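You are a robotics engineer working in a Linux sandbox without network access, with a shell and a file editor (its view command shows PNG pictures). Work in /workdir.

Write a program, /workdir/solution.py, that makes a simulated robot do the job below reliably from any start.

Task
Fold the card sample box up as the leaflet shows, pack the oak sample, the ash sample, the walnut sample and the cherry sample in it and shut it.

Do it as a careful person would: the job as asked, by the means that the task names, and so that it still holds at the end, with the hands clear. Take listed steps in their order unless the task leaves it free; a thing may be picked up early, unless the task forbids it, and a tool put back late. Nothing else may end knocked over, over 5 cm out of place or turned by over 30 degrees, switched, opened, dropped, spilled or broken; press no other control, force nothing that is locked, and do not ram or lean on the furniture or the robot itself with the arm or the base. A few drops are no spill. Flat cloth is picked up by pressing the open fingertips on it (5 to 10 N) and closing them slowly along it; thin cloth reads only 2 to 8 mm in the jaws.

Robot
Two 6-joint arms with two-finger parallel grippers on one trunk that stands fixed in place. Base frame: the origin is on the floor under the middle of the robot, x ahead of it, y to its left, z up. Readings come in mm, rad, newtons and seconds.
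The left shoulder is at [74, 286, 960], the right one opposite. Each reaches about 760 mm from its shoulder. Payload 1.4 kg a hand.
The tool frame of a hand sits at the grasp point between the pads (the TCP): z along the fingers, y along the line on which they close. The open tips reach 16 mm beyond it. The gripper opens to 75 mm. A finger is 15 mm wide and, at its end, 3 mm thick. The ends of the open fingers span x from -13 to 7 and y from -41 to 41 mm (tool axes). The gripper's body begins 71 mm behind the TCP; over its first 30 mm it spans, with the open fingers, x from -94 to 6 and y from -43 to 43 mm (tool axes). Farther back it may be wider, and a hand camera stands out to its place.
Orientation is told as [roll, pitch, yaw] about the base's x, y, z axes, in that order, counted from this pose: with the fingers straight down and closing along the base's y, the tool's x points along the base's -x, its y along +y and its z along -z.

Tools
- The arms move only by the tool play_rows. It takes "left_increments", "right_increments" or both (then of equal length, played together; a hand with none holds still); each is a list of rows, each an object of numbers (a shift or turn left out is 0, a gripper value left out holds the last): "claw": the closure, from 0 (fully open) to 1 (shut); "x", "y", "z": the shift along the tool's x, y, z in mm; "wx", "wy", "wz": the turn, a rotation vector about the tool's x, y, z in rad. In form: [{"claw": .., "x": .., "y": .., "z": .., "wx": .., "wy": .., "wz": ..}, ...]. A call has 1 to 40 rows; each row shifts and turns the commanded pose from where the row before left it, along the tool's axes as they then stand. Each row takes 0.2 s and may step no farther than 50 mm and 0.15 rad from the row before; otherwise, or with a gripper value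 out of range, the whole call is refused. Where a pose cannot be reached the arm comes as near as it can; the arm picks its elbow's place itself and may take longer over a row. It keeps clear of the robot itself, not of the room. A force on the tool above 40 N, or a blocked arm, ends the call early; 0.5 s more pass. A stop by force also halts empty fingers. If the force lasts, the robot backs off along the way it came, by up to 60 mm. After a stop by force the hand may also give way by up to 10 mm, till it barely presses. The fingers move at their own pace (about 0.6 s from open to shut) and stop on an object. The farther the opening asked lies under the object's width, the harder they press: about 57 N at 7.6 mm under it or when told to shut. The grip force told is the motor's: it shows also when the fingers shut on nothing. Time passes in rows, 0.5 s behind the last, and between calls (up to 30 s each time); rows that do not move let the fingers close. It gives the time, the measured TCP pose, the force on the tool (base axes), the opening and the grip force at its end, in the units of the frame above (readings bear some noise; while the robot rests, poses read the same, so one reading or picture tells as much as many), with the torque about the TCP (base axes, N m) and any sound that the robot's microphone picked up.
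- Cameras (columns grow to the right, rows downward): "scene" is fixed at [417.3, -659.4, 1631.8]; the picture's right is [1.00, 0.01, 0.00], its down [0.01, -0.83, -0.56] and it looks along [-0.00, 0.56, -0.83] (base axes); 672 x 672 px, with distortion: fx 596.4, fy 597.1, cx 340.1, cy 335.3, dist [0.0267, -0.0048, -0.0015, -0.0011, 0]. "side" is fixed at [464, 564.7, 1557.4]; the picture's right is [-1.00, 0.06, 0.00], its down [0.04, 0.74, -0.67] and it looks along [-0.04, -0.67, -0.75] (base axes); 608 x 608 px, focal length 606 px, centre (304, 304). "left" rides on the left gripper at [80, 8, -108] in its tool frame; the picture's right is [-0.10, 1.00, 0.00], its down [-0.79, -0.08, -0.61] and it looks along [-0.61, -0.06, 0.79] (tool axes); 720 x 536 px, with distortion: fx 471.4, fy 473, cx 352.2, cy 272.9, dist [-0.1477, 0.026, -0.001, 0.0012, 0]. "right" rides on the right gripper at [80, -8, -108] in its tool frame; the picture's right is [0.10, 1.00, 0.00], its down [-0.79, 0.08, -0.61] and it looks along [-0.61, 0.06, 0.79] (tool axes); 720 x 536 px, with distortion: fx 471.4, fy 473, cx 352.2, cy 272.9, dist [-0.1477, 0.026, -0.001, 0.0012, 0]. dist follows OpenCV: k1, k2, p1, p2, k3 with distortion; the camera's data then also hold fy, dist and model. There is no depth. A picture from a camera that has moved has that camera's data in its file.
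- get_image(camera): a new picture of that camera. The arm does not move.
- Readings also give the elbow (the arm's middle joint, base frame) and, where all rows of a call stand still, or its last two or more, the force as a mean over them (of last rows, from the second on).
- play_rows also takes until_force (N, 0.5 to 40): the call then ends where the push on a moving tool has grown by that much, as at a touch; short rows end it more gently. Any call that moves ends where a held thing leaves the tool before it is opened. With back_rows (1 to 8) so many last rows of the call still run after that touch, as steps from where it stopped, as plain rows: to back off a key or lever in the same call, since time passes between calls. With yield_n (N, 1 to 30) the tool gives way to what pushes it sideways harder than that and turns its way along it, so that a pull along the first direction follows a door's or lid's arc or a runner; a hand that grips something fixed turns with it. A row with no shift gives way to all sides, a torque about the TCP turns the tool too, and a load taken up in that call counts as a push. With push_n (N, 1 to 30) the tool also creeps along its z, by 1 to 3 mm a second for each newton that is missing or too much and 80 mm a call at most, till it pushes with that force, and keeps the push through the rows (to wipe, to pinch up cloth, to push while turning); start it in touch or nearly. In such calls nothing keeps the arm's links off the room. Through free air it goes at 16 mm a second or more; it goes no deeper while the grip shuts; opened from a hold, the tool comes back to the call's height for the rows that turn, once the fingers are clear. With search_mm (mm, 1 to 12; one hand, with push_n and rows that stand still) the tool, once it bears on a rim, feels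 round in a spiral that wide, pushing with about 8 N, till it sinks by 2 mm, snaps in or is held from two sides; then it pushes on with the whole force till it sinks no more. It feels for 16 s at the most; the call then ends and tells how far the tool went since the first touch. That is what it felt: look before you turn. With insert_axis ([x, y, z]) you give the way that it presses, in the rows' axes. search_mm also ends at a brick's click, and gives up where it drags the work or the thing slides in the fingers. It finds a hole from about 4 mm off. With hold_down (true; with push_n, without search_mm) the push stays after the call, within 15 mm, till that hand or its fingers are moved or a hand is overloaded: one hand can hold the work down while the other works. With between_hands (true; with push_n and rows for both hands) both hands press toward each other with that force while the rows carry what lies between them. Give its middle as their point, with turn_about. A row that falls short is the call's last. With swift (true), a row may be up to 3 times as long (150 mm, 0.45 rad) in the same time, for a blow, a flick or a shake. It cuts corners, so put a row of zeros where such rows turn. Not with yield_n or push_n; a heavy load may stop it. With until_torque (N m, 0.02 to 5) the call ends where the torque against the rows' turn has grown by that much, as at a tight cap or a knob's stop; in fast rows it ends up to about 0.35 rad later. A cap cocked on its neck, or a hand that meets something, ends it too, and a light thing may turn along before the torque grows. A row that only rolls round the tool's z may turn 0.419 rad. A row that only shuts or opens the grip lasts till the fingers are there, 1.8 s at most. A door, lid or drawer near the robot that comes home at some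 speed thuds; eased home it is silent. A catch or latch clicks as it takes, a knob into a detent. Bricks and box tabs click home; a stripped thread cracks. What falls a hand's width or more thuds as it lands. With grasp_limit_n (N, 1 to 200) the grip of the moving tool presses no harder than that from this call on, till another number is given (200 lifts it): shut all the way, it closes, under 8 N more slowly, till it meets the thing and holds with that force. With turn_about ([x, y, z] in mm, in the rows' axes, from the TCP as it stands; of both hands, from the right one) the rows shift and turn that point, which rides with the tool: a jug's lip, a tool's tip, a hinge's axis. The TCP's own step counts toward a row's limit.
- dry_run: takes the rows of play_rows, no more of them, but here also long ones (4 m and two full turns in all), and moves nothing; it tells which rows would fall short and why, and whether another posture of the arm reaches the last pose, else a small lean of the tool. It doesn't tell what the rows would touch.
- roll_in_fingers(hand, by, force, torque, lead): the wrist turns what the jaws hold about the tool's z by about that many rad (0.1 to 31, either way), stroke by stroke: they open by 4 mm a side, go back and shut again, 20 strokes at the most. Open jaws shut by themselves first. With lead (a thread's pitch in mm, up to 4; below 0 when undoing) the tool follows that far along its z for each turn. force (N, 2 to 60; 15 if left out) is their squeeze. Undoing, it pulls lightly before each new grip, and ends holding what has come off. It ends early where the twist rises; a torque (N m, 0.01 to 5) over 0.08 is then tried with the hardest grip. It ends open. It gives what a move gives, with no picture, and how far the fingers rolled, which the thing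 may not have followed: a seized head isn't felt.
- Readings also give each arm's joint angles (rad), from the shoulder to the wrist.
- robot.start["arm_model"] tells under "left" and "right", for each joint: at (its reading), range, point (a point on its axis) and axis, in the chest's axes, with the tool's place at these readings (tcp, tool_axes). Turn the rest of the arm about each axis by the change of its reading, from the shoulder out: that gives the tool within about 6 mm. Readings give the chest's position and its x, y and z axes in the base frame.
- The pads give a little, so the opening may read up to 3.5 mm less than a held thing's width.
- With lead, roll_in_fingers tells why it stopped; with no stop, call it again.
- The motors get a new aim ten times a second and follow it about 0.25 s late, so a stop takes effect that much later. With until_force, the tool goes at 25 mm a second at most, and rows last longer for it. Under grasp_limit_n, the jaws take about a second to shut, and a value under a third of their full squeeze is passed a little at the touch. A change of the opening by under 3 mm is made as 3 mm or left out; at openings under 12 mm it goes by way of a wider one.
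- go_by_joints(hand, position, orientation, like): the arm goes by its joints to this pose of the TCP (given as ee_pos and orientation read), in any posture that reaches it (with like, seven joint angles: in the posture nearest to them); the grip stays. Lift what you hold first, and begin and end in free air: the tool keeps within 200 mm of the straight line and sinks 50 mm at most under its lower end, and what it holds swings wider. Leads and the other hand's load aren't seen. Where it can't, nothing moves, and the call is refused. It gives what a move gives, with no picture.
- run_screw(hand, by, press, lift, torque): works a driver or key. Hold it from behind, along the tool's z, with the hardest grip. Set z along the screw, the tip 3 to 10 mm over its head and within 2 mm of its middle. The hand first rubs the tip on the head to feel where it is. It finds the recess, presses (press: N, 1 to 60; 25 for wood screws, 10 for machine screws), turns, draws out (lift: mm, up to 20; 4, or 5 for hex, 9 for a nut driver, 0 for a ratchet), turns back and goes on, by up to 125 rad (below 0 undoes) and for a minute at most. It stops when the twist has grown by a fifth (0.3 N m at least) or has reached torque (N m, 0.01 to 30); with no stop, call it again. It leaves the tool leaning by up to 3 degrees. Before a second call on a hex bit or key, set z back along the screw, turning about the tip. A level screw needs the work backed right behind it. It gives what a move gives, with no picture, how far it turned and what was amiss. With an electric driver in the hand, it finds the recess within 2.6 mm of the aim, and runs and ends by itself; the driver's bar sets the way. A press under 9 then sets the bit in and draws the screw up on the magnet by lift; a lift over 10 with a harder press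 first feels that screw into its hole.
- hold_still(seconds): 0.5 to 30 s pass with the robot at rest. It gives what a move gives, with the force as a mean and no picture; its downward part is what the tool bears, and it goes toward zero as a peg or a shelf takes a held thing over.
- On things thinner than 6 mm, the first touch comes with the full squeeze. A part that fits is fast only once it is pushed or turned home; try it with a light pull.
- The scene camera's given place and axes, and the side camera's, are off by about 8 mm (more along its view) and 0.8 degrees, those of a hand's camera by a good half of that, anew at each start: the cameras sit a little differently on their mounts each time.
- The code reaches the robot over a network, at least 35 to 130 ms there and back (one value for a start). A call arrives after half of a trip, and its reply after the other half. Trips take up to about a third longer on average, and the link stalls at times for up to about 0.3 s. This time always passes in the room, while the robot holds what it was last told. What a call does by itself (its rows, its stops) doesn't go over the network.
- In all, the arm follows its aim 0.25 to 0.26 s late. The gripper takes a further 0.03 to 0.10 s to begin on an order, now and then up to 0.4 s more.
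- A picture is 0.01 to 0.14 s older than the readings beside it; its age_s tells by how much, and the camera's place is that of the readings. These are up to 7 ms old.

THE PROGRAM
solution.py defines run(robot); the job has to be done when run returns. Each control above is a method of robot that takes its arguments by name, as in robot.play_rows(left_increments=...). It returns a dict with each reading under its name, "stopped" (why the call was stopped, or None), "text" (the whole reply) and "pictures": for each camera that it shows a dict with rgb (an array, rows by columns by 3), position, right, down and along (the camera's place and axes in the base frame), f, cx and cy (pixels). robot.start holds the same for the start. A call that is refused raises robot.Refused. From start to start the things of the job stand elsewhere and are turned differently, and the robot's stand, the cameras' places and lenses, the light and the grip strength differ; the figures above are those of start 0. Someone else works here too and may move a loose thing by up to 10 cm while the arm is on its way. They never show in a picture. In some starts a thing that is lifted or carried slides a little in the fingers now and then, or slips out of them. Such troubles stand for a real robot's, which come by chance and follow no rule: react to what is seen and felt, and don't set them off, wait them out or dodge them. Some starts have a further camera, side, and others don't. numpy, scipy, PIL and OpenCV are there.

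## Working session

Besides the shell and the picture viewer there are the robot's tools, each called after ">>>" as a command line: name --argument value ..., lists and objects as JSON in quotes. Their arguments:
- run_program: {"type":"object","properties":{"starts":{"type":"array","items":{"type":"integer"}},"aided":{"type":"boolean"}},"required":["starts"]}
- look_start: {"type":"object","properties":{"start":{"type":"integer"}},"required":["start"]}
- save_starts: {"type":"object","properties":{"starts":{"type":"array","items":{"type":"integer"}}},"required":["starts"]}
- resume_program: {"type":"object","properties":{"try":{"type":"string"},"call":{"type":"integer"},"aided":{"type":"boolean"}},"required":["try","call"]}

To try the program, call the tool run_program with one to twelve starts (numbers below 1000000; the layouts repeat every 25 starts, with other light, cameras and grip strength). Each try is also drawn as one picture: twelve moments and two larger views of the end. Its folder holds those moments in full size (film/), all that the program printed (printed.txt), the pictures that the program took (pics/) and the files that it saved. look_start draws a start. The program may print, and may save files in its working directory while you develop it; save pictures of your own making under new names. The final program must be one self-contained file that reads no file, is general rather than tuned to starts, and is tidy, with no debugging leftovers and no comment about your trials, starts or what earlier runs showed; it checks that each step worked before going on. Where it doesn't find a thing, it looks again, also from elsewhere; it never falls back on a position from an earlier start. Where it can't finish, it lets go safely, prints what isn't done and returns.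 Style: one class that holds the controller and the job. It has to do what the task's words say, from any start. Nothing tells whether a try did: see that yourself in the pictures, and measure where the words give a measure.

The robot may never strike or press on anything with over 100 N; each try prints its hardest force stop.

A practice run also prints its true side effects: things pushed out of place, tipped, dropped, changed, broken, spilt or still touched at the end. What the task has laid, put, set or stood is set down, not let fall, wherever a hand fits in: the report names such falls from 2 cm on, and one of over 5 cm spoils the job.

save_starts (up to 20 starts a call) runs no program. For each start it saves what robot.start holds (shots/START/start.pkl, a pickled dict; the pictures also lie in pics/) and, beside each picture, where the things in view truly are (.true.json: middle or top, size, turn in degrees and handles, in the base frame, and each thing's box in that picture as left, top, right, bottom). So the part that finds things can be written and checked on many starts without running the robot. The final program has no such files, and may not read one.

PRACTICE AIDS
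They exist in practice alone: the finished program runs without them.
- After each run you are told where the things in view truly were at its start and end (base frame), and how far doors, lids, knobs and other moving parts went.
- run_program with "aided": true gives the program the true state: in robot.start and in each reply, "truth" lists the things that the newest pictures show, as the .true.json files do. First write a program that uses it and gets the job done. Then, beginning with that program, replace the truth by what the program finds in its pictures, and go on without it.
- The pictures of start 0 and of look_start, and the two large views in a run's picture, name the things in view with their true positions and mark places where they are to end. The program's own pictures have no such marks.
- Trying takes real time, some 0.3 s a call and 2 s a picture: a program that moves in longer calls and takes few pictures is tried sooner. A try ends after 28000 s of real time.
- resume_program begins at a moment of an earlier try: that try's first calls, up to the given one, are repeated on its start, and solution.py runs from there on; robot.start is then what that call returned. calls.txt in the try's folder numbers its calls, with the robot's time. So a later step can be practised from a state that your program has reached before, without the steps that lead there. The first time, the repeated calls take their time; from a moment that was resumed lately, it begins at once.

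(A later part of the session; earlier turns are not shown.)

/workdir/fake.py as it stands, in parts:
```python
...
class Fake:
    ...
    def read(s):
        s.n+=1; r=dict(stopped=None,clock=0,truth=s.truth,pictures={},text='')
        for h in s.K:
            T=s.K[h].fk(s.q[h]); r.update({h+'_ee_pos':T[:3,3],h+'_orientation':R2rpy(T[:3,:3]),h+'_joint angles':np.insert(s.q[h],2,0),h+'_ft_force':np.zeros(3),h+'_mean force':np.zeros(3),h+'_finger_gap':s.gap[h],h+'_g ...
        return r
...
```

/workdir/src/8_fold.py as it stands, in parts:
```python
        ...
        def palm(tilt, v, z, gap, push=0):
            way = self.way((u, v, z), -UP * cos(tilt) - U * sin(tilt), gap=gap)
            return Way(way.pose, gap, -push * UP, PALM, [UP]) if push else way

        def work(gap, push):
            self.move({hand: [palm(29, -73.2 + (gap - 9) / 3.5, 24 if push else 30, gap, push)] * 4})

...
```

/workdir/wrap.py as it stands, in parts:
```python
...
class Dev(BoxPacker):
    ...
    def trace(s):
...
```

```bash
cd /workdir; cat r9.py; cat build.sh mk.sh; diff final.py final_095.py; cmp solution.py final_095.py
```

```text
import glob,re,numpy as np
O=[]
for f in sorted(glob.glob('runs/0[6-9]*/trace.txt')+glob.glob('runs/1*/trace.txt')):
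    if int(f[5:8])<64: continue
    R=[]
    for l in open(f):
        if ' lock_front ' not in l: continue
        p=l.split('|'); m=re.match(r' p(\[.*?\]) e(\[.*?\]) F(\[.*?\]) w(\[.*?\]) g(\d+)/(-?\d+)',p[1]); P,e,F,w=(eval(x) for x in m.groups()[:4])
        A=dict(re.findall(r'(\w+)=(-?\d+)',p[3])); R.append((int(l.split()[0]),P,e,int(m.group(5)),int(m.group(6)),int(A.get('wt',0))))
    for k,r in enumerate(R):
        if r[1]==[-68,-71,30] and R[k-1][1]==[-68,-67,26]:
            q=R[k-1]; h=[x for x in R[max(0,k-30):k] if x[1]==[-68,-67,30]][-1]
            O.append((q[4],'%s g%d/%d z%d wt%d (mid g%d/%d z%d)'%(f[5:-10].replace('_start',':'),q[3],q[4],q[2][2],q[5],h[3],h[4],h[2][2])))
O.sort(); print(len(O)); print('\n'.join(o for _,o in O[-16:]))
print('mid max', sorted(int(re.search(r'mid g\d+/(\d+)',o).group(1)) for _,o in O)[-10:], 'z', sorted(int(re.search(r' z(\d+)',o).group(1)) for _,o in O)[-10:], 'gap', sorted(int(re.search(r' g(\d+)',o).group(1)) for _,o in O)[-10:])
cd /workdir && cat $(ls src/*.py | LC_ALL=C sort) > final.py
# sh mk.sh 'cls=Exp,cks={..}' : build final.py and write the dev solution.py
cd /workdir && sh build.sh && printf "import sys\nsys.path.insert(0,'/workdir')\nfrom wrap import go\nfrom exp import *\n\n\ndef run(robot):\n    go(robot,$1)\n" > solution.py && cd /tmp && python3 -c "import runpy; runpy.run_path('/workdir/solution.py')['run']" && echo ok
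1452,1455c1452
<         """Roll the inner wall in with the jaws astride, lay the palm on the fold, and work them until the tabs drop.
< 
<         Only a locked wall bears the palm, so before that the jaws must not open wide while it presses.
<         """
---
>         """Roll the inner wall in with the jaws astride, lay the palm on the fold, and work them until the tabs drop."""
1484,1487c1481,1483
<         for cycle in range(12):
<             wedged = self.read_gap(hand) >= 15.5
<             work(5, 24 if cycle % 4 and not wedged else 0)
<             if self.clicks > 1 or (wedged and cycle == 3):
---
>         for cycle in range(10):
>             work(5, 24 if self.read_gap(hand) < 15.5 and cycle % 4 else 0)
>             if self.clicks > 1:
1490,1491d1485
<         if self.clicks < 2:
<             raise RuntimeError('the tabs have not dropped into their slots')
```

```bash
cd /workdir; cat src/8_fold.py; cat exp.py | head -60
```

```text
    # ------------------------------------------------------------------ sliding the box

    def toward_home(self, part):
        change = self.home - self.place
        return self.place + part * np.r_[change[:2], wrap(change[2])]

    def fingertip(self, hand, point, force=ZERO, free=()):
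        """The shut fingers on a point of the base frame, leaning outward as far as the reach demands."""
        outward = (point - self.arms[hand].points[0]) * (1, 1, 0)
        lean = np.clip((size(outward) - 370) / 4.5, 0, 40)
        return Way(tool_pose(point, unit(outward) * sin(lean) - UP * cos(lean), -outward), 0, force, TIP, free)

    def pin_point(self, hand, panel_points):
        """The first of these points that lies flat on the table and within reach, here and at the working place."""
        frames = panel_frames(self.angles)
        for name, u, v in panel_points:
            ends = [carry(self.box_frame(place), (u, v, CARD)) for place in (self.place, self.home)]
            if frames[name][2, 2] > cos(18 if name == 'lid' else 5) and all(
                    end[0] > self.table_edge + 25 and self.reaches(hand, self.fingertip(hand, end)) for end in ends):
                return np.array([u, v, CARD])
        raise RuntimeError(f'the {hand} hand cannot pin the box')

    def slide(self, attempt):
        """Pin the box near both ends with the fingertips and draw it toward its working place."""
        points = {self.front: self.pin_point(self.front, PINS[0]), self.rear: self.pin_point(self.rear, PINS[1])}
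        force = min(11 + 2 * attempt, 17)

        def pin(hand, part, height=0, push=0, pull=0):
            start, point, end = (carry(self.box_frame(self.toward_home(share)), points[hand]) for share in (0, part, 1))
            return self.fingertip(hand, point + height * UP, pull * unit(end - start) - push * UP, [UP] if push else [])

        for hand in points:
            self.travel(hand, pin(hand, 0, 70))
        self.move({hand: pin(hand, 0, 8) for hand in points})
        self.move({hand: pin(hand, 0, 0, 4) for hand in points}, pace=GENTLY)
        self.move({hand: pin(hand, 0, 0, force) for hand in points})
        for hand, point in points.items():
            point[:2] = carry(invert(self.box_frame()) @ self.true_pose(hand), TIP)[:2]
        self.servo({hand: [pin(hand, part, 0, force, 0.4 * force) for part in np.linspace(0, 1, 4)] for hand in points},
                   step=10, settle=5)
        self.move({hand: [pin(hand, 1, 0, force), pin(hand, 1), pin(hand, 1, 70)] for hand in points}, step=15)
        self.place = self.toward_home(1)

    def bring_home(self, tolerance=(12, 30, 6), flap=None):
        """Slide the box to its working place if it is off by more than this (x, y, heading), or the flap lies badly."""
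        def there():
            return (abs(self.toward_home(1) - self.place) < tolerance).all() and (not flap or self.lies_well(flap))

        self.step('sliding the box to its working place', there, self.slide, self.look, tries=9)

    def lies_well(self, flap):
        """Whether a flap's crease lies on the table, and its rim well on or well off it."""
        hinge, outward, length, _ = FLAPS[flap]
        crease, rim = carry(self.box_frame(), np.r_[hinge, 0] + np.outer((0, length), outward))[:, 0] - self.table_edge
        return crease > 12 and not -7 < rim < 13

    # ------------------------------------------------------------------ folding

    def hold(self, hand, stance, force):
        """Pin the box to the table with the shut fingers at (u, v, lean along u, lean along v, camera side)."""
        def pin(height, push=0):
            return self.stance(*stance[:2], CARD + height, *stance[2:],
                               gap=0, force=-push * UP, free=[UP] if push else [])

        self.travel(hand, pin(80))
        self.move({hand: pin(8)})
        self.move({hand: [pin(0, 3), pin(0, force)]}, pace=GENTLY)
        way = pin(0, force)
        way.pose[:3, 3] += carry(self.true_pose(hand), TIP) - tip_of(way)
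        self.holder, self.held = hand, way
        self.arms[hand].way = way

    def let_go(self, hand):
        """Take the working hand away, and then the one that holds the box."""
        self.retire(hand)
        self.move({self.holder: [raised(self.held), raised(self.held, 80)]})
        self.holder = None

    def push(self, hand, ways, **options):
        """Work along the way points while the holding hand leans against the push."""
        counter = [self.held._replace(force=self.held.force - 0.8 * way.force * (1, 1, 0)) for way in ways]
        self.servo({hand: ways, self.holder: counter}, blind=self.holder, **options)

    def pinch(self, hand, name, top=44):
        """Break a crease with one hand: one tip bears on the crease, the other pad lifts the edge."""
        hinge, outward, length, side = FLAPS[name]
        behind, wide = 2, length + 12

        def jaws(angle, gap=None, push=0, order=None, height=0, share=1):
            span = np.array([behind + length * cos(angle), length * sin(angle) - CARD])
            way = self.way(np.r_[hinge, CARD + height] - behind * outward, outward * span[1] - UP * span[0], side,
                           gap or size(span), -push * UP, -outward)
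            return way._replace(gap=order, at=way.at * (1, share, 1))

        self.travel(hand, jaws(0, wide, 0, wide, 60))
        self.move({hand: jaws(0, wide, 0, wide, 14)}, grasp_limit_n=200)
        self.servo({hand: jaws(0, wide, 0, wide, 8)}, settle=2)
        self.move({hand: [jaws(0, wide, 1, height=-2, share=0), jaws(0, wide, 8, share=0)]}, pace=GENTLY)
        self.move({hand: jaws(0, wide, 25, share=0.65)}, pace=8)
        self.move({hand: [jaws(0, None, 25, 0, share=0.65)] * 6}, grasp_limit_n=19)
        for angle in np.linspace(0, top, top // 6 + 1)[1:]:
            self.move({hand: jaws(angle, None, 25)}, turn=0.03)
            if self.read_gap(hand) < length - 9:
                break
        self.move({hand: [jaws(angle, None, 25, wide)] + [jaws(angle, wide, 25, wide)] * 2
                   + [jaws(angle, wide, 0, wide), jaws(angle, wide, 0, wide, 30), jaws(0, wide, 0, wide, 90)]})

    def fold(self, hand, name, along, top, tilt=0, last_force=8):
        """Take a raised edge on the outer pad of the open jaws and push it over to the angle `top`.

        A tip that stalls above the crease has borne too low on the card; the next pass goes higher.
        """
        hinge, outward, length, side = FLAPS[name]
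        hinge, rest = np.r_[hinge, CARD / 2] + along * V, self.angles[name]

        def radial(angle):
            return outward * cos(angle) + UP * sin(angle)

        def overlap(angle):
            return length * np.interp(angle, [40, 75, 130, 165], [0.24, 0.36, 0.34, 0.24])

        def pad(point, angle, force=ZERO, free=()):
            lean, down = np.interp(angle, [20, 90], [tilt / 3, tilt]), radial(-95.5)
            return self.way(np.r_[point[:2], max(point[2], 3) + self.lifts[name]], down * cos(lean) - side * sin(lean),
                            side * cos(lean) + down * sin(lean), 75, force, outward, free)

        def on_edge(angle, clearance=0):
            return hinge + length * radial(angle) - 1.5 * radial(angle + 90) - overlap(angle) * UP + clearance * outward

        def on_face(angle, clearance):
            return hinge + (length - overlap(angle)) * radial(angle) - clearance * radial(angle + 90)

        def pushing(angle):
            strain = np.clip((angle - rest) / rest, 0, 1) if rest > 30 else 1
            if angle < 83:
                lift, inward = np.interp(angle, [20, 45], [1.5, 0]), np.interp(angle, [45, 70], [6, 3.5])
                force = lift * UP - inward * outward
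                return pad(on_edge(angle), angle, strain * force, [outward] if angle < 55 else [])
            force = np.interp(angle, [135, 150], [4, last_force]) * radial(angle + 90)
            return pad(on_face(angle, np.interp(angle, [100, 170], [1.5, 2])), angle, strain * force)

        start = np.clip(rest - 4, 16, 80)
        outside = pad(on_edge(start, 16), start)
        self.travel(hand, raised(outside, 40))
        self.move({hand: raised(outside, 6)}, pace=SLOWLY)
        self.servo({hand: pad(on_edge(start, 8), start)})
        self.push(hand, [pushing(angle) for angle in np.linspace(start, top, int((top - start) / 8) + 1)], step=9)
        if (carry(invert(self.box_frame()), self.working_point(hand)) - hinge) @ outward > -6:
            self.lifts[name] += 10
        back = [pad(on_face(angle, 4), 90) for angle in np.linspace(top - 20, min(105, 0.57 * top + 12), 3)]
        clear = pad(hinge + outward * (22 + max(0, length * cos(top / 2) - 10)) + UP * (length - 6), 90)
        self.move({hand: back + [clear, raised(clear, 25)]})
        self.let_go(hand)

    def touch(self, name, angles, point, lean, force=0, clearance=0):
        """The shut fingers against the outer face of a panel, their tip at this point of it."""
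        panel = panel_frames(angles)[name]
        way = self.stance(*carry(panel, (*point, 0)), *lean, gap=0, force=force * panel[:3, 2])
        panel = self.box_frame() @ panel
        edges = carry(invert(panel) @ way.pose, FINGER_EDGES)
        outline = np.float32(PANELS[name].outline)
        facing = [cv2.pointPolygonTest(outline, (float(u), float(v)), True) > -1 for u, v, _ in edges]
        way.pose[:3, 3] -= (edges[facing, 2].max() + clearance) * panel[:3, 2]
        return at_least(way, TABLE + 4)._replace(force=way.force)

    def come_down(self, hand, way):
        """Lower the fingers beside a standing wall."""
        self.travel(hand, raised(way, 65))
        self.move({hand: raised(way, 8)}, pace=SLOWLY)
        self.servo({hand: way}, step=13, settle=0)

    def fold_side(self, sign, top):
        self.hold(self.rear, (-42, 20, 0.12, -0.92, 135) if sign > 0 else (20, 55, 0.29, -0.7, 198), 19)
        self.fold(self.front, SIDES[sign] + ' side', 0 if sign > 0 else -6, top, -29 * sign)

    def hold_for_ears(self, end):
        """Hold the base from the other end; give the hand that works at this one."""
        if end == 'back':
            self.hold(self.front, (-10, -46, 0.16, 0.43, 226), 12)
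            return self.rear
        self.hold(self.rear, (4, 42, 0.11, -0.45, 172), 12)
        return self.front

    def fold_ear(self, sign, end, top):
        side, ear = f'{SIDES[sign]} side', f'{SIDES[sign]} {end} ear'
        point, start = (119 * sign, 113 if end == 'back' else -113), min(self.angles[ear], 75)

        def finger(angle, force=0, clearance=0):
            angles = {side: np.interp(angle, [110, 150], [self.angles[side], min(self.angles[side], 79)]), ear: angle}
            lean = EAR_LEANS[ear] + np.array([0, 0, np.interp(angle, [40, 100], [EAR_TWISTS.get(ear, 0), 0])])
            return self.touch(ear, angles, point, lean, force, clearance)

        hand = self.hold_for_ears(end)
        self.come_down(hand, finger(start - 8, 0, 15))
        self.servo({hand: finger(start - 8, 0, 4)}, step=12, settle=2)
        angles = np.linspace(start + 5, top, int((top - start) / 14) + 1)
        self.push(hand, [finger(angle, min(1, (angle - start) / 30)) for angle in angles], step=12)
        last = finger(65, 0, 4)
        self.move({hand: [finger(angle, 0, 2) for angle in np.linspace(top - 20, 70, 4)] + [last, raised(last, 55)]})
        self.let_go(hand)

    def right_side(self, sign, top):
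        """Push a side that the ears have tilted outward upright again."""
        side, start = SIDES[sign] + ' side', self.angles[SIDES[sign] + ' side']

        def finger(angle, force=0, clearance=0):
            lean = EAR_LEANS[SIDES[sign] + ' front ear']
            return self.touch(side, {side: angle}, (127 * sign, -45), lean, force, clearance)

        hand = self.hold_for_ears('front')
        self.come_down(hand, finger(start - 8, 0, 16))
        self.servo({hand: finger(start - 8)}, step=9, settle=0)
        self.push(hand, [finger(start), finger(top, 2)])
        self.move({hand: [finger(75), raised(finger(75), 55)]})
        self.let_go(hand)

    def rolled(self):
        return sum(self.angles[name] for name in ROLL)

    def roll_angles(self, total, totals, walls):
        """How a total bend is shared by the front wall, its top and the inner wall."""
        wall = np.interp(total, totals, walls)
        top = max(self.angles['wall top'], np.interp(total, [22, 56, 160, 210, 240], [0, 7, 9, 16, 22]))
        return dict(zip(ROLL, (wall, top, total - wall - top)))

    def raise_front(self):
        """Get under the inner wall's edge and carry it up and over; the front wall rises behind it."""
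        def finger(total, force=0):
            angles = self.roll_angles(total, [22, 65, 108, 155, 180], [0, 22, 58, 87, 91])
            lean = np.interp(total, [60, 110, 180, 210], [0.84, 0.58, 0.5, 0.3])
            return self.touch('inner wall', angles, (0, -165), (0, lean, 180), force)

        hand = self.front
        _, v, z = carry(panel_frames(self.angles)['inner wall'], (0, -177.4, 0))
        outside, under = (self.stance(0, v + shift, max(4, z - 14), 0, 0.84, 180, gap=0) for shift in (-10, 3))
        self.hold(self.rear, (-10, 50, 0.11, -0.6, 172), 14)
        self.travel(hand, raised(outside, 70))
        self.move({hand: raised(outside, 12)}, grasp_limit_n=200)
        self.servo({hand: outside})
        totals = [total for total in range(45, 211, 15) if total > self.rolled()]
        self.push(hand, [under] + [finger(total, np.interp(total, [100, 190], [1.5, 4])) for total in totals],
                  step=12, settle=1, limit=4)
        self.move({hand: [finger(total) for total in (210, 180, 150)] + [raised(finger(150), 50)]})
        self.let_go(hand)

    def push_front(self):
        """Push the front wall up by its own face, where the inner wall has bent instead of lifting it."""
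        hand, start = self.front, self.angles['front wall'] - 4

        def finger(angle, force=0):
            return self.touch('front wall', {'front wall': angle}, (0, -116), (0, 0.84, 180), force)

        self.hold(self.rear, (-10, 50, 0.11, -0.6, 172), 14)
        self.come_down(hand, self.shifted(finger(start), -35, 0))
        self.push(hand, [finger(start)] + [finger(angle, 2) for angle in np.linspace(start + 8, 91, 8)],
                  step=10, limit=5)
        self.move({hand: [finger(angle) for angle in (75, 60, 45)]
                   + [self.shifted(finger(45), -25, height) for height in (0, 80)]})
        self.let_go(hand)

    def lock_front(self):
        """Roll the inner wall in with the jaws astride, lay the palm on the fold, and work them until the tabs drop.

        Only a locked wall bears the palm, so before that the jaws must not open wide while it presses.
        """
        hand, u, start, wall = self.front, -68, min(self.rolled(), 160), min(self.angles['front wall'], 80)

        def hooking(total, force=0):
            panels = panel_frames(self.roll_angles(total, [start - 14, start, 180, 210], [wall - 13, wall, 86, 89]))
            lean, inner = np.interp(total, [180, 210, 240], [30, 17, 3]), panels['inner wall']
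            span = carry(inner, (u, -163, 0)) - carry(panels['front wall'], (u, -100, -1))
            normal = panels['front wall'][:3, 2]
            gap = np.clip(span @ normal / ((V * cos(lean) + UP * sin(lean)) @ normal), 12, 69)
            return self.way(carry(inner, (u, -162, 0)), V * sin(lean) - UP * cos(lean), -U,
                            gap + np.interp(total, [150, 180], [6, 0]), force * inner[:3, 2], V)

        def palm(tilt, v, z, gap, push=0):
            way = self.way((u, v, z), -UP * cos(tilt) - U * sin(tilt), gap=gap)
            return Way(way.pose, gap, -push * UP, PALM, [UP]) if push else way

        def work(gap, push):
            self.move({hand: [palm(29, -73.2 + (gap - 9) / 3.5, 24 if push else 30, gap, push)] * 4})

        if self.angles['front wall'] < 68:
            self.clicks = 0
        self.hold(self.rear, (-10, 50, 0.11, -0.6, 172), 14)
        self.travel(hand, raised(hooking(start - 14), 40))
        self.move({hand: hooking(start - 14)}, grasp_limit_n=200)
        totals = np.linspace(start - 4, 230, 11)
        self.push(hand, [hooking(total, np.interp(total, [130, 180], [1, 4])) for total in totals],
                  step=12, settle=0, limit=6)
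        self.push(hand, [palm(12, -67, 30, 26), palm(22, -67, 28, 26), palm(29, -67, 26, 26)], limit=6)
        work(16, 0)
        for cycle in range(12):
            wedged = self.read_gap(hand) >= 15.5
            work(5, 24 if cycle % 4 and not wedged else 0)
            if self.clicks > 1 or (wedged and cycle == 3):
                break
            work(13 + 2 * (cycle % 2), 24)
        if self.clicks < 2:
            raise RuntimeError('the tabs have not dropped into their slots')
        work(3, 24)
        work(17, 28)
        self.move({hand: [palm(29, -73, 24, 40, 24)] * 3 + [palm(29, -73, 26, 40), palm(20, -73, 80, 40)]})
        self.let_go(hand)

    def fold_wing(self, sign, top):
        self.hold(self.front, (-33, 147, 0.17, 0.4, 137) if sign > 0 else (45, 172, 0.35, 0.71, 189), 21)
        self.fold(self.rear, SIDES[sign] + ' wing', 24, top, 29, 4.5)

    def fold_flap(self, top):
        self.hold(self.front, (0, 143, 0.25, 0.62, 180), 17)
        self.fold(self.rear, 'flap', 0, top)

    def lid_turn(self):
        """How far the lid is turned from lying flat on the table."""
        return self.angles['back wall'] + self.angles['lid']

    def break_back(self, attempt):
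        """Take the flap in the jaws and swing the lid up, pulled straight, so that the back wall's crease gives."""
        hand, start, top = self.rear, self.angles['back wall'], min(60 + 4 * attempt, 72)
        bent, wide = max(self.angles['flap'] + 3, 45), np.interp(self.angles['flap'], [18, 42], [50, 26])
        grip = max(13, ((wide / 2 + 2.3) * cos(bent) + 1) / sin(bent))

        def jaws(angle, gap=None, force=0, out=grip):
            lid, flap = (np.interp(angle, [start, 60], ends) for ends in ((self.angles['lid'], 0), (bent, 35)))
            panel = panel_frames({'back wall': angle, 'lid': lid, 'flap': flap})['flap']
            radial = V * cos(angle) + UP * sin(angle)
            return self.way(carry(panel, (0, 267.6 + out, CARD / 2)), -panel[:3, 1], gap=gap,
                            force=force * (6 * radial + np.cross(U, radial)), free=[radial] if force else [])

        self.hold(self.front, (0, 14, 0.1, 0.53, 180), 16)
        self.travel(hand, jaws(start, wide, 0, 85))
        self.move({hand: jaws(start, wide, 0, 50)})
        self.servo({hand: jaws(start, wide)}, step=13)
        self.move({hand: [jaws(start, 0)] * 4}, grasp_limit_n=14)
        angles = np.linspace(start + 6, top, 8)
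        self.push(hand, [jaws(angle, None, min(1, 0.3 + (angle - start) / 25)) for angle in angles],
                  step=16, settle=0, limit=4)
        self.move({hand: [jaws(angle) for angle in (50, 40, 30, 20)] + [jaws(20, 30)] * 3 + [jaws(20, 30, 0, 70)]})
        self.let_go(hand)

    def lay_lid(self, _):
        """Press the lid, which has sprung half way back, down to the table, where its own folds can be made."""
        hand, start = self.rear, self.angles['back wall'] + 5

        def finger(angle, force=0):
            point = carry(panel_frames({'back wall': angle, 'lid': self.angles['lid']})['lid'], (0, 215, CARD))
            return self.way(point, -UP - 0.2 * V, gap=0, force=-force * UP, free=[UP] if force else [])

        self.hold(self.front, (0, 14, 0.1, 0.53, 180), 14)
        self.travel(hand, raised(finger(start), 60))
        self.move({hand: [finger(angle) for angle in np.linspace(start, 3, 6)]}, pace=SLOWLY)
        self.move({hand: [finger(0, 2)] + [finger(0, 6)] * 4}, pace=GENTLY)
        self.move({hand: [finger(0), raised(finger(0), 90)]})
        self.let_go(hand)

    def raise_back(self, attempt):
        """Push the lid up from under the flap's fold until the back wall stands, and ease it back."""
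        hand, start, top = self.rear, max(6, self.angles['back wall'] - 4), min(91 + 3 * attempt, 100)
        clear = max(25, 10 + 60 * cos(self.lid_turn() + self.angles['flap']))

        def finger(angle, force=0):
            lean = np.interp(angle, [20, 60], [45, 35])
            fold = carry(panel_frames({'back wall': angle, 'lid': self.angles['lid']})['lid'], (0, 268.5, 0))
            return self.finger_back(fold, -lean, 15, force * (UP * sin(lean) - V * cos(lean)), -1)

        self.hold(self.front, (0, 14, 0.1, 0.53, 180), 14)
        self.travel(hand, self.shifted(finger(start), clear + 10, 110))
        self.move({hand: self.shifted(finger(start), clear, 12)}, grasp_limit_n=200)
        self.servo({hand: self.shifted(finger(start), 8, 0)}, step=13)
        self.push(hand, [finger(angle, 0.8) for angle in np.linspace(start, top, 11)], step=18, settle=0, limit=4)
        last = finger(30)
        self.move({hand: [finger(angle) for angle in range(80, 29, -10)]
                   + [self.shifted(last, 25, 0), self.shifted(last, 35, 90)]})
        self.let_go(hand)

    # ------------------------------------------------------------------ shutting

    def finger_back(self, point, lean, depth, force=ZERO, facing=1):
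        """The shut fingers leaning along v, their back (toward the lid or away) on this point, `depth` from the tip."""
        way = self.way(point, V * sin(lean) - UP * cos(lean), gap=0, force=force)
        at = TIP + (0, facing * np.sign(way.pose[:3, 1] @ heading(self.place[2])) * thickness(depth), -depth)
        return way._replace(pose=way.pose @ frame(origin=TIP - at), at=at)

    def on_lid(self, total, force=0, forward=0):
        """The open jaws behind the lid: one finger's back pushes it, the other keeps the back wall from leaning out."""
        wall = min(90, total - self.angles['lid'])
        lean = np.interp(total - wall, [0, 68, 90], [35, 32, 26])
        reach = np.interp(total, [30, 60, 90, 120, 135, 158, 180], [128, 118, 105, 86, 70, 58, 60])
        if self.angles['lid'] > 20:
            reach = np.interp(total - self.angles['lid'], [90, 100], [15, reach])
        lid = self.posed(self.place, {'back wall': wall, 'lid': total - wall})['lid']
        pose, toward_lid = self.way(ZERO, -V * sin(lean) - UP * cos(lean)).pose, heading(self.place[2])
        depths, gap = np.arange(64.0), np.interp(total, [154, 158, 170, 180], [75, 69, 69, 75])
        back = TIP - np.outer(depths, UP) - np.outer(gap / 2 + thickness(depths), V) * np.sign(pose[:3, 1] @ toward_lid)
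        pose[:3, 3] += carry(lid, (0, 124.5 + reach, 0)) - carry(pose, back[0])
        local = carry(invert(lid) @ pose, back)
        contact = np.argmax(np.where(local[:, 1] < 268.5, local[:, 2], -99))
        pose[:3, 3] += self.lifts['lid'] * UP - local[contact, 2] * lid[:3, 2]
        return Way(pose, gap, force * lid[:3, 2] - forward * toward_lid, back[contact])

    def shut(self, _):
        """Lower the lid against a stop, bend the flap in by its edge, guide it past the front wall and press.

        A lid that has sprung open again is soft in its own crease, so it is pushed there until the back wall stands.
        The last press feels how high the hand truly is, which sets the height of the next try.
        """
        if self.angles['lid'] > 20:
            self.angles.update(SPRUNG)
        front, rear, start = self.front, self.rear, self.lid_turn() - 5

        def stop(v, z):
            return self.way((0, v, z), (0, 1, -1), gap=0)

        def on_flap(angle, force=0, clearance=0):
            edge = carry(panel_frames({'back wall': 90, 'lid': 68, 'flap': angle})['flap'], (0, 308.3, 0))
            return self.finger_back(edge - clearance * V, np.interp(angle, [70, 110], [6, 24]), 11,
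                                    force * (V - UP * np.interp(angle, [50, 90], [0.35, 0])))

        def lid_lag():
            way = self.arms[rear].way
            return (self.working_point(rear) - carry(way.pose, way.at))[2]

        self.travel(front, stop(-101, 90))
        self.move({front: stop(-86, 30)}, grasp_limit_n=200)
        self.servo({front: stop(-80, 30)})
        self.travel(rear, self.shifted(self.on_lid(start), 90, 80))
        self.move({rear: [self.shifted(self.on_lid(start), distance, 0) for distance in (70, 15)]}, grasp_limit_n=200)
        self.servo({rear: [self.on_lid(total, 1) for total in (*np.linspace(start, 154, 10), 158)]},
                   step=16, settle=1, limit=4)
        if lid_lag() > 18:
            raise RuntimeError('the lid does not come down')
        self.move({front: [stop(-125, 35), on_flap(50, 0, 30), on_flap(50, 0, 12)]})
        self.servo({front: on_flap(50, 0, 7)})
        bends = [(50, 1), (60, 2), (72, 2.5), (85, 3), (100, 3), (112, 3)]
        self.servo({front: [on_flap(*bend) for bend in bends],
                    rear: [self.on_lid(158, 1.5, force) for _, force in bends]}, step=5, settle=0, limit=4)
        for v, z in ((-57, 51), (-51, 50), (-47, 54), (-47, 47)):
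            self.servo({front: self.finger_back((0, v, z), 28, 0, 3 * V),
                        rear: [self.on_lid(total, force, 3) for total, force in ((162, 5), (166, 7), (170, 8))]},
                       step=3, settle=0, limit=4)
            if lid_lag() < 4:
                break
        self.move({front: [self.finger_back((0, v, z), 30, 0) for v, z in ((-70, 60), (-100, 75), (-160, 120))],
                   rear: self.on_lid(170, 5)})
        self.servo({rear: [self.on_lid(175, 7), self.on_lid(180, 10)]}, settle=0, limit=4)
        self.move({rear: [self.on_lid(180, 18)] * 2})
        lift = self.lifts['lid'] + lid_lag() - 4
        self.move({rear: [self.shifted(self.on_lid(180), *shift) for shift in ((0, 0), (8, 10), (30, 90))]})
        self.lifts['lid'] = np.clip(lift, -5, 10)
from wrap import *


class Look(Dev):
    def finish(s):
        for hand in HANDS: s.resync(hand)
        s.place=np.array([0.,0,0]); 
        for lo in LOOKOUTS+[(170,500,200),(130,560,230)]:
            ok=[s.reaches(h,s.lookout(h,*lo)) for h in HANDS]
            try: vs=s.look_out(lo)
            except Exception as e: print(lo,ok,'EXC',str(e)[:100]); s.back_off(); continue
            r=[s.locate([v],np.array([450,0]),(200,360),range(0,360,6)) for v in vs]
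            print(lo,ok,[(v.camera,I(p),round(float(sc),2)) for v,(p,sc) in zip(vs,r)],[I(s.reading[h+'_elbow']) for h in HANDS])
        s.look_out(LOOKOUTS[0])


class OneCam(Dev):
    def __init__(s,robot,ck=None):
        super().__init__(robot,ck)
        if s.st in (216,205): s.fixed_cameras.pop('side',None)


class Redo(Dev):
    def __init__(s,robot,ck=None):
        super().__init__(robot,ck)
        if ck and '/076_' in ck: s.skip-=1


class Nudge(Dev):
    """force a slide with the lid laid down again"""
    def lay_lid(s,a):
        super().lay_lid(a)
        if s.st%4==1 and not a: s.home=s.home+(0,-20*s.mirror,0); s.tight=1
    def fold_flap(s,top):
        super().fold_flap(top)
        if s.st%4==2 and top==110: s.tight=1
    tight=0
    def bring_home(s,tolerance=(12,30,6),flap=None):
        if s.tight: s.tight=0; s.slide(0); s.look()
        super().bring_home(tolerance,flap)


class Adopt(Dev):
    """go on in a resumed unaided try from another run's checkpoint"""
    adopt=True; twist=None; guess={}
    def finish(s):
        if s.twist is not None: final.EAR_TWISTS['near back ear']=s.twist
        for h in HANDS: s.resync(h); s.arms[h].way=s.arms[h].way._replace(gap=75)
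        s.angles.update(s.guess); s.look(); s.look(['near back ear'])
        super().finish()


class Upright(Adopt):
    guess={'near side':66,'near back ear':3}
    def turn_ear_in(s,sign,end,attempt):
        if s.angles[SIDES[sign]+' side']<68 and end=='back': s.set_upright(sign)
        super().turn_ear_in(sign,end,attempt)


class Skew(Dev):
```

```bash
cd /workdir; cat > r9.py <<'E'
import glob,re,numpy as np
O=[]
for f in sorted(glob.glob('runs/0[6-9]*/trace.txt')+glob.glob('runs/1*/trace.txt')):
    if int(f[5:8])<64: continue
    R=[]
    for l in open(f):
        if ' lock_front ' not in l: continue
        p=l.split('|'); m=re.match(r' p(\[.*?\]) e(\[.*?\]) F(\[.*?\]) w(\[.*?\]) g(\d+)/(-?\d+)',p[1]); P,e,F,w=(eval(x) for x in m.groups()[:4])
        A=dict(re.findall(r'(\w+)=(-?\d+)',p[3])); R.append((int(l.split()[0]),P,e,int(m.group(5)),int(m.group(6)),int(A.get('wt',0))))
    for k,r in enumerate(R):
        if r[1]==[-68,-71,30] and R[k-1][1]==[-68,-67,26]:
            q=R[k-1]
            O.append((q[4],q[3],q[2][2],'%s call %d g%d/%d z%d wt%d | next g%d/%d z%d'%(f[5:-10].replace('_start',':'),q[0],q[3],q[4],q[2][2],q[5],r[3],r[4],r[2][2])))
O.sort(); print(len(O)); print('\n'.join(o[3] for o in O[-18:]))
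print('force',np.percentile([o[0] for o in O],[0,10,50,90]),'gap',sorted(o[1] for o in O)[-12:],'z',sorted(o[2] for o in O)[-12:])
E
python3 r9.py; grep -n "def step" -A45 src/*.py | head -120; grep -n "lock_front" -B12 -A12 src/9*.py
```

```text
81
064:8 call 703 g26/2 z7 wt12 | next g18/16 z4
068:20 call 648 g26/2 z7 wt11 | next g17/10 z4
068:33 call 722 g26/2 z7 wt15 | next g17/14 z4
074:243 call 701 g26/2 z7 wt14 | next g18/14 z3
076:229 call 749 g26/2 z7 wt21 | next g18/11 z3
067:30 call 721 g26/2 z8 wt12 | next g18/14 z5
068:18 call 695 g26/2 z8 wt12 | next g17/14 z5
082:535 call 704 g26/2 z8 wt17 | next g17/13 z4
081:518 call 717 g26/2 z9 wt16 | next g17/11 z6
066:11 call 866 g28/2 z7 wt16 | next g18/12 z2
100:229 call 789 g25/3 z6 wt15 | next g17/12 z2
067:15 call 726 g26/3 z6 wt14 | next g17/14 z2
067:17 call 644 g26/3 z7 wt14 | next g18/11 z3
076:216 call 802 g26/3 z8 wt19 | next g18/12 z4
100:522 call 737 g29/19 z23 wt-3 | next g19/21 z24
100:229 call 838 g31/21 z22 wt-4 | next g19/15 z24
100:719 call 820 g30/22 z21 wt-3 | next g26/53 z18
100:216 call 826 g32/33 z22 wt-7 | next g31/46 z17
force [0. 1. 2. 2.] gap [26, 26, 26, 26, 27, 27, 28, 28, 29, 30, 31, 32] z [8, 8, 8, 8, 9, 10, 11, 14, 21, 22, 22, 23]
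src/9_job.py:4:    def step(self, doing, done, act, check, tries=4):
src/9_job.py-5-        """Act and check, until the pictures show that it is done."""
src/9_job.py-6-        outer = self.doing
src/9_job.py-7-        for attempt in range(tries):
src/9_job.py-8-            if done():
src/9_job.py-9-                break
src/9_job.py-10-            try:
src/9_job.py-11-                self.doing = doing
src/9_job.py-12-                act(attempt)
src/9_job.py-13-            except self.troubles as trouble:
src/9_job.py-14-                print(f'Stopped while {self.doing}: {trouble}')
src/9_job.py-15-                self.back_off()
src/9_job.py-16-            self.doing = doing
src/9_job.py-17-            check()
src/9_job.py-18-        if not done():
src/9_job.py-19-            raise RuntimeError(f'{tries} tries did not do it')
src/9_job.py-20-        self.doing = outer
src/9_job.py-21-
src/9_job.py-22-    def bend(self, doing, hinges, goal, act, tries=4, flap=None):
src/9_job.py-23-        """A step of folding, with the box at its working place: these hinges must stay bent this far in all."""
src/9_job.py-24-        def fold(attempt):
src/9_job.py-25-            self.bring_home(flap=flap)
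src/9_job.py-26-            act(attempt)
src/9_job.py-27-
src/9_job.py-28-        self.step(doing, lambda: sum(self.angles[name] for name in hinges) >= goal, fold,
src/9_job.py-29-                  lambda: self.look(hinges), tries)
src/9_job.py-30-
src/9_job.py-31-    def crease(self, name, goal=8):
src/9_job.py-32-        hand = self.front if FLAPS[name].hinge[1] < 0 else self.rear
src/9_job.py-33-        self.bend(f'creasing the {name}', [name], goal, lambda _: self.pinch(hand, name), 6, name)
src/9_job.py-34-
src/9_job.py-35-    def fold_tray(self):
src/9_job.py-36-        self.crease('far side')
src/9_job.py-37-        for sign, side in SIDES.items():
src/9_job.py-38-            self.bend(f'folding the {side} side up', [side + ' side'], 78,
src/9_job.py-39-                      lambda attempt: self.fold_side(sign, 159 + 3 * attempt))
src/9_job.py-40-        for end, goal in (('back', 78), ('front', 80)):
src/9_job.py-41-            for sign, side in SIDES.items():
src/9_job.py-42-                self.bend(f'folding the {side} {end} ear in', [f'{side} {end} ear'], goal,
src/9_job.py-43-                          lambda attempt: self.turn_ear_in(sign, end, attempt), 5)
src/9_job.py-44-        self.crease('inner wall', 20)
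src/9_job.py-45-        self.right_sides()
src/9_job.py-46-        self.step('raising the front wall', lambda: self.angles['front wall'] > 40 and self.rolled() > 92,
src/9_job.py-47-                  self.stand_front_wall, lambda: self.look(ROLL), tries=6)
src/9_job.py-48-        self.step('rolling the inner wall in', lambda: self.locked, self.close_front, self.check_front, tries=5)
src/9_job.py-49-
52-        if self.angles[SIDES[sign] + ' side'] < 62:
53-            self.set_upright(sign)
54-        self.fold_ear(sign, end, min(161 + 4 * attempt, 173))
55-
56-    def stand_front_wall(self, _):
57-        self.bring_home()
58-        wall = self.angles['front wall']
59-        (self.push_front if 14 < wall < 44 and self.rolled() - wall > 45 else self.raise_front)()
60-
61-    def close_front(self, _):
62-        self.bring_home()
63-        self.right_sides()
64:        self.lock_front()
65-
66-    def check_front(self):
67-        """The front is locked if both tabs have clicked and the wall stays up with the inner wall rolled in."""
68-        self.look(ROLL)
69-        if self.clicks > 1 and self.angles['front wall'] >= 68 and self.rolled() > 190:
70-            self.locked = LOCKED
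71-            self.angles.update(LOCKED)
72-
73-    def stand_back_wall(self, attempt):
74-        if self.lid_turn() < 18:
75-            self.crease('flap', 20)
76-            self.bring_home()
```

```bash
cd /workdir; grep -n "def back_off" -A32 final.py; grep -n "def read_gap" -A4 final.py; grep -n "class Abort" -A22 exp.py; grep -n "grasp_force" final.py
```

```text
537:    def back_off(self):
538-        """After a stop: put a carried sample back, ease the jaws, draw the fingers out and lift both hands."""
539-        for hand in HANDS:
540-            self.resync(hand)
541-        for hand in sorted(HANDS, key=lambda hand: hand == self.holder):
542-            way_back = self.way_back.pop(hand, None)
543-            if way_back and self.read_gap(hand) > 30:
544-                self.travel(hand, raised(way_back, 30))
545-                self.servo({hand: way_back})
546-            way, gap = self.arms[hand].way, self.read_gap(hand)
547-            if tip_of(way)[2] < TABLE + 170:
548-                eased = way._replace(gap=min(75, gap + 14) if gap > 2 else 0)
549-                drawn = eased._replace(pose=way.pose @ frame(origin=-50 * UP))
550-                self.move({hand: [eased] * 3 + [drawn, raised(drawn, 50)]}, grasp_limit_n=200)
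551-        self.holder = None
552-
553-    # ------------------------------------------------------------------ pictures
554-
555-    def photo(self, camera):
556-        """A new picture with the best known pose of its camera, and maps of what its pixels show."""
557-        lens = self.robot.get_image(camera=camera)['pictures'][camera]
558-        view = SimpleNamespace(camera=camera, lens=lens)
559-        view.told = frame_of([lens['right'], lens['down'], lens['along']], lens['position'])
560-        if camera in HANDS:
561-            view.joints = self.read_joints(camera)
562-            view.torque = self.gravity(camera, view.joints)
563-            view.mount = invert(self.chain(camera, view.joints)[0]) @ view.told
564-        view.pose = self.camera_pose(view)
565-        self.read_colours(view)
566-        return view
567-
568-    def camera_pose(self, view, error=None):
569-        if view.camera not in HANDS:
357:    def read_gap(self, hand):
358-        return self.reading[hand + '_finger_gap']
359-
360-    def corrected(self, hand, joints, torque, error):
361-        """Where the tool truly is at these joint readings, under these torques."""
71:class Abort(Dev):
72-    """break off the first passes of the lock, to practise the retry"""
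73-    passes=0; presses=0
74-    def lock_front(s):
75-        s.passes+=1; s.presses=0; super().lock_front()
76-    def move(s,ways,*a,**k):
77-        super().move(ways,*a,**k)
78-        w=ways.get(s.front)
79-        if s.act=='lock_front' and isinstance(w,list) and len(w)==4 and w[0].gap in(13,15) and w[0].force[2]<-20:
80-            s.presses+=1
81-            if s.passes==1 and s.presses==2 and s.clicks<1: raise RuntimeError('forced abort')
```

```bash
cd /workdir; python3 - <<'E'
p='src/8_fold.py'; s=open(p).read()
a="""palm(29, -67, 26, 26)], limit=6)
        work(16, 0)
"""
b="""palm(29, -67, 26, 26)], limit=6)
        if self.reading[hand + '_grasp_force'] > 10:
            raise RuntimeError('the inner wall has caught on the ears and spreads the jaws')
        work(16, 0)
"""
assert a in s; open(p,'w').write(s.replace(a,b))
E
sh mk.sh "cls=Abort,vision=True,stop='creasing the far wing'"
```

```text
ok
```

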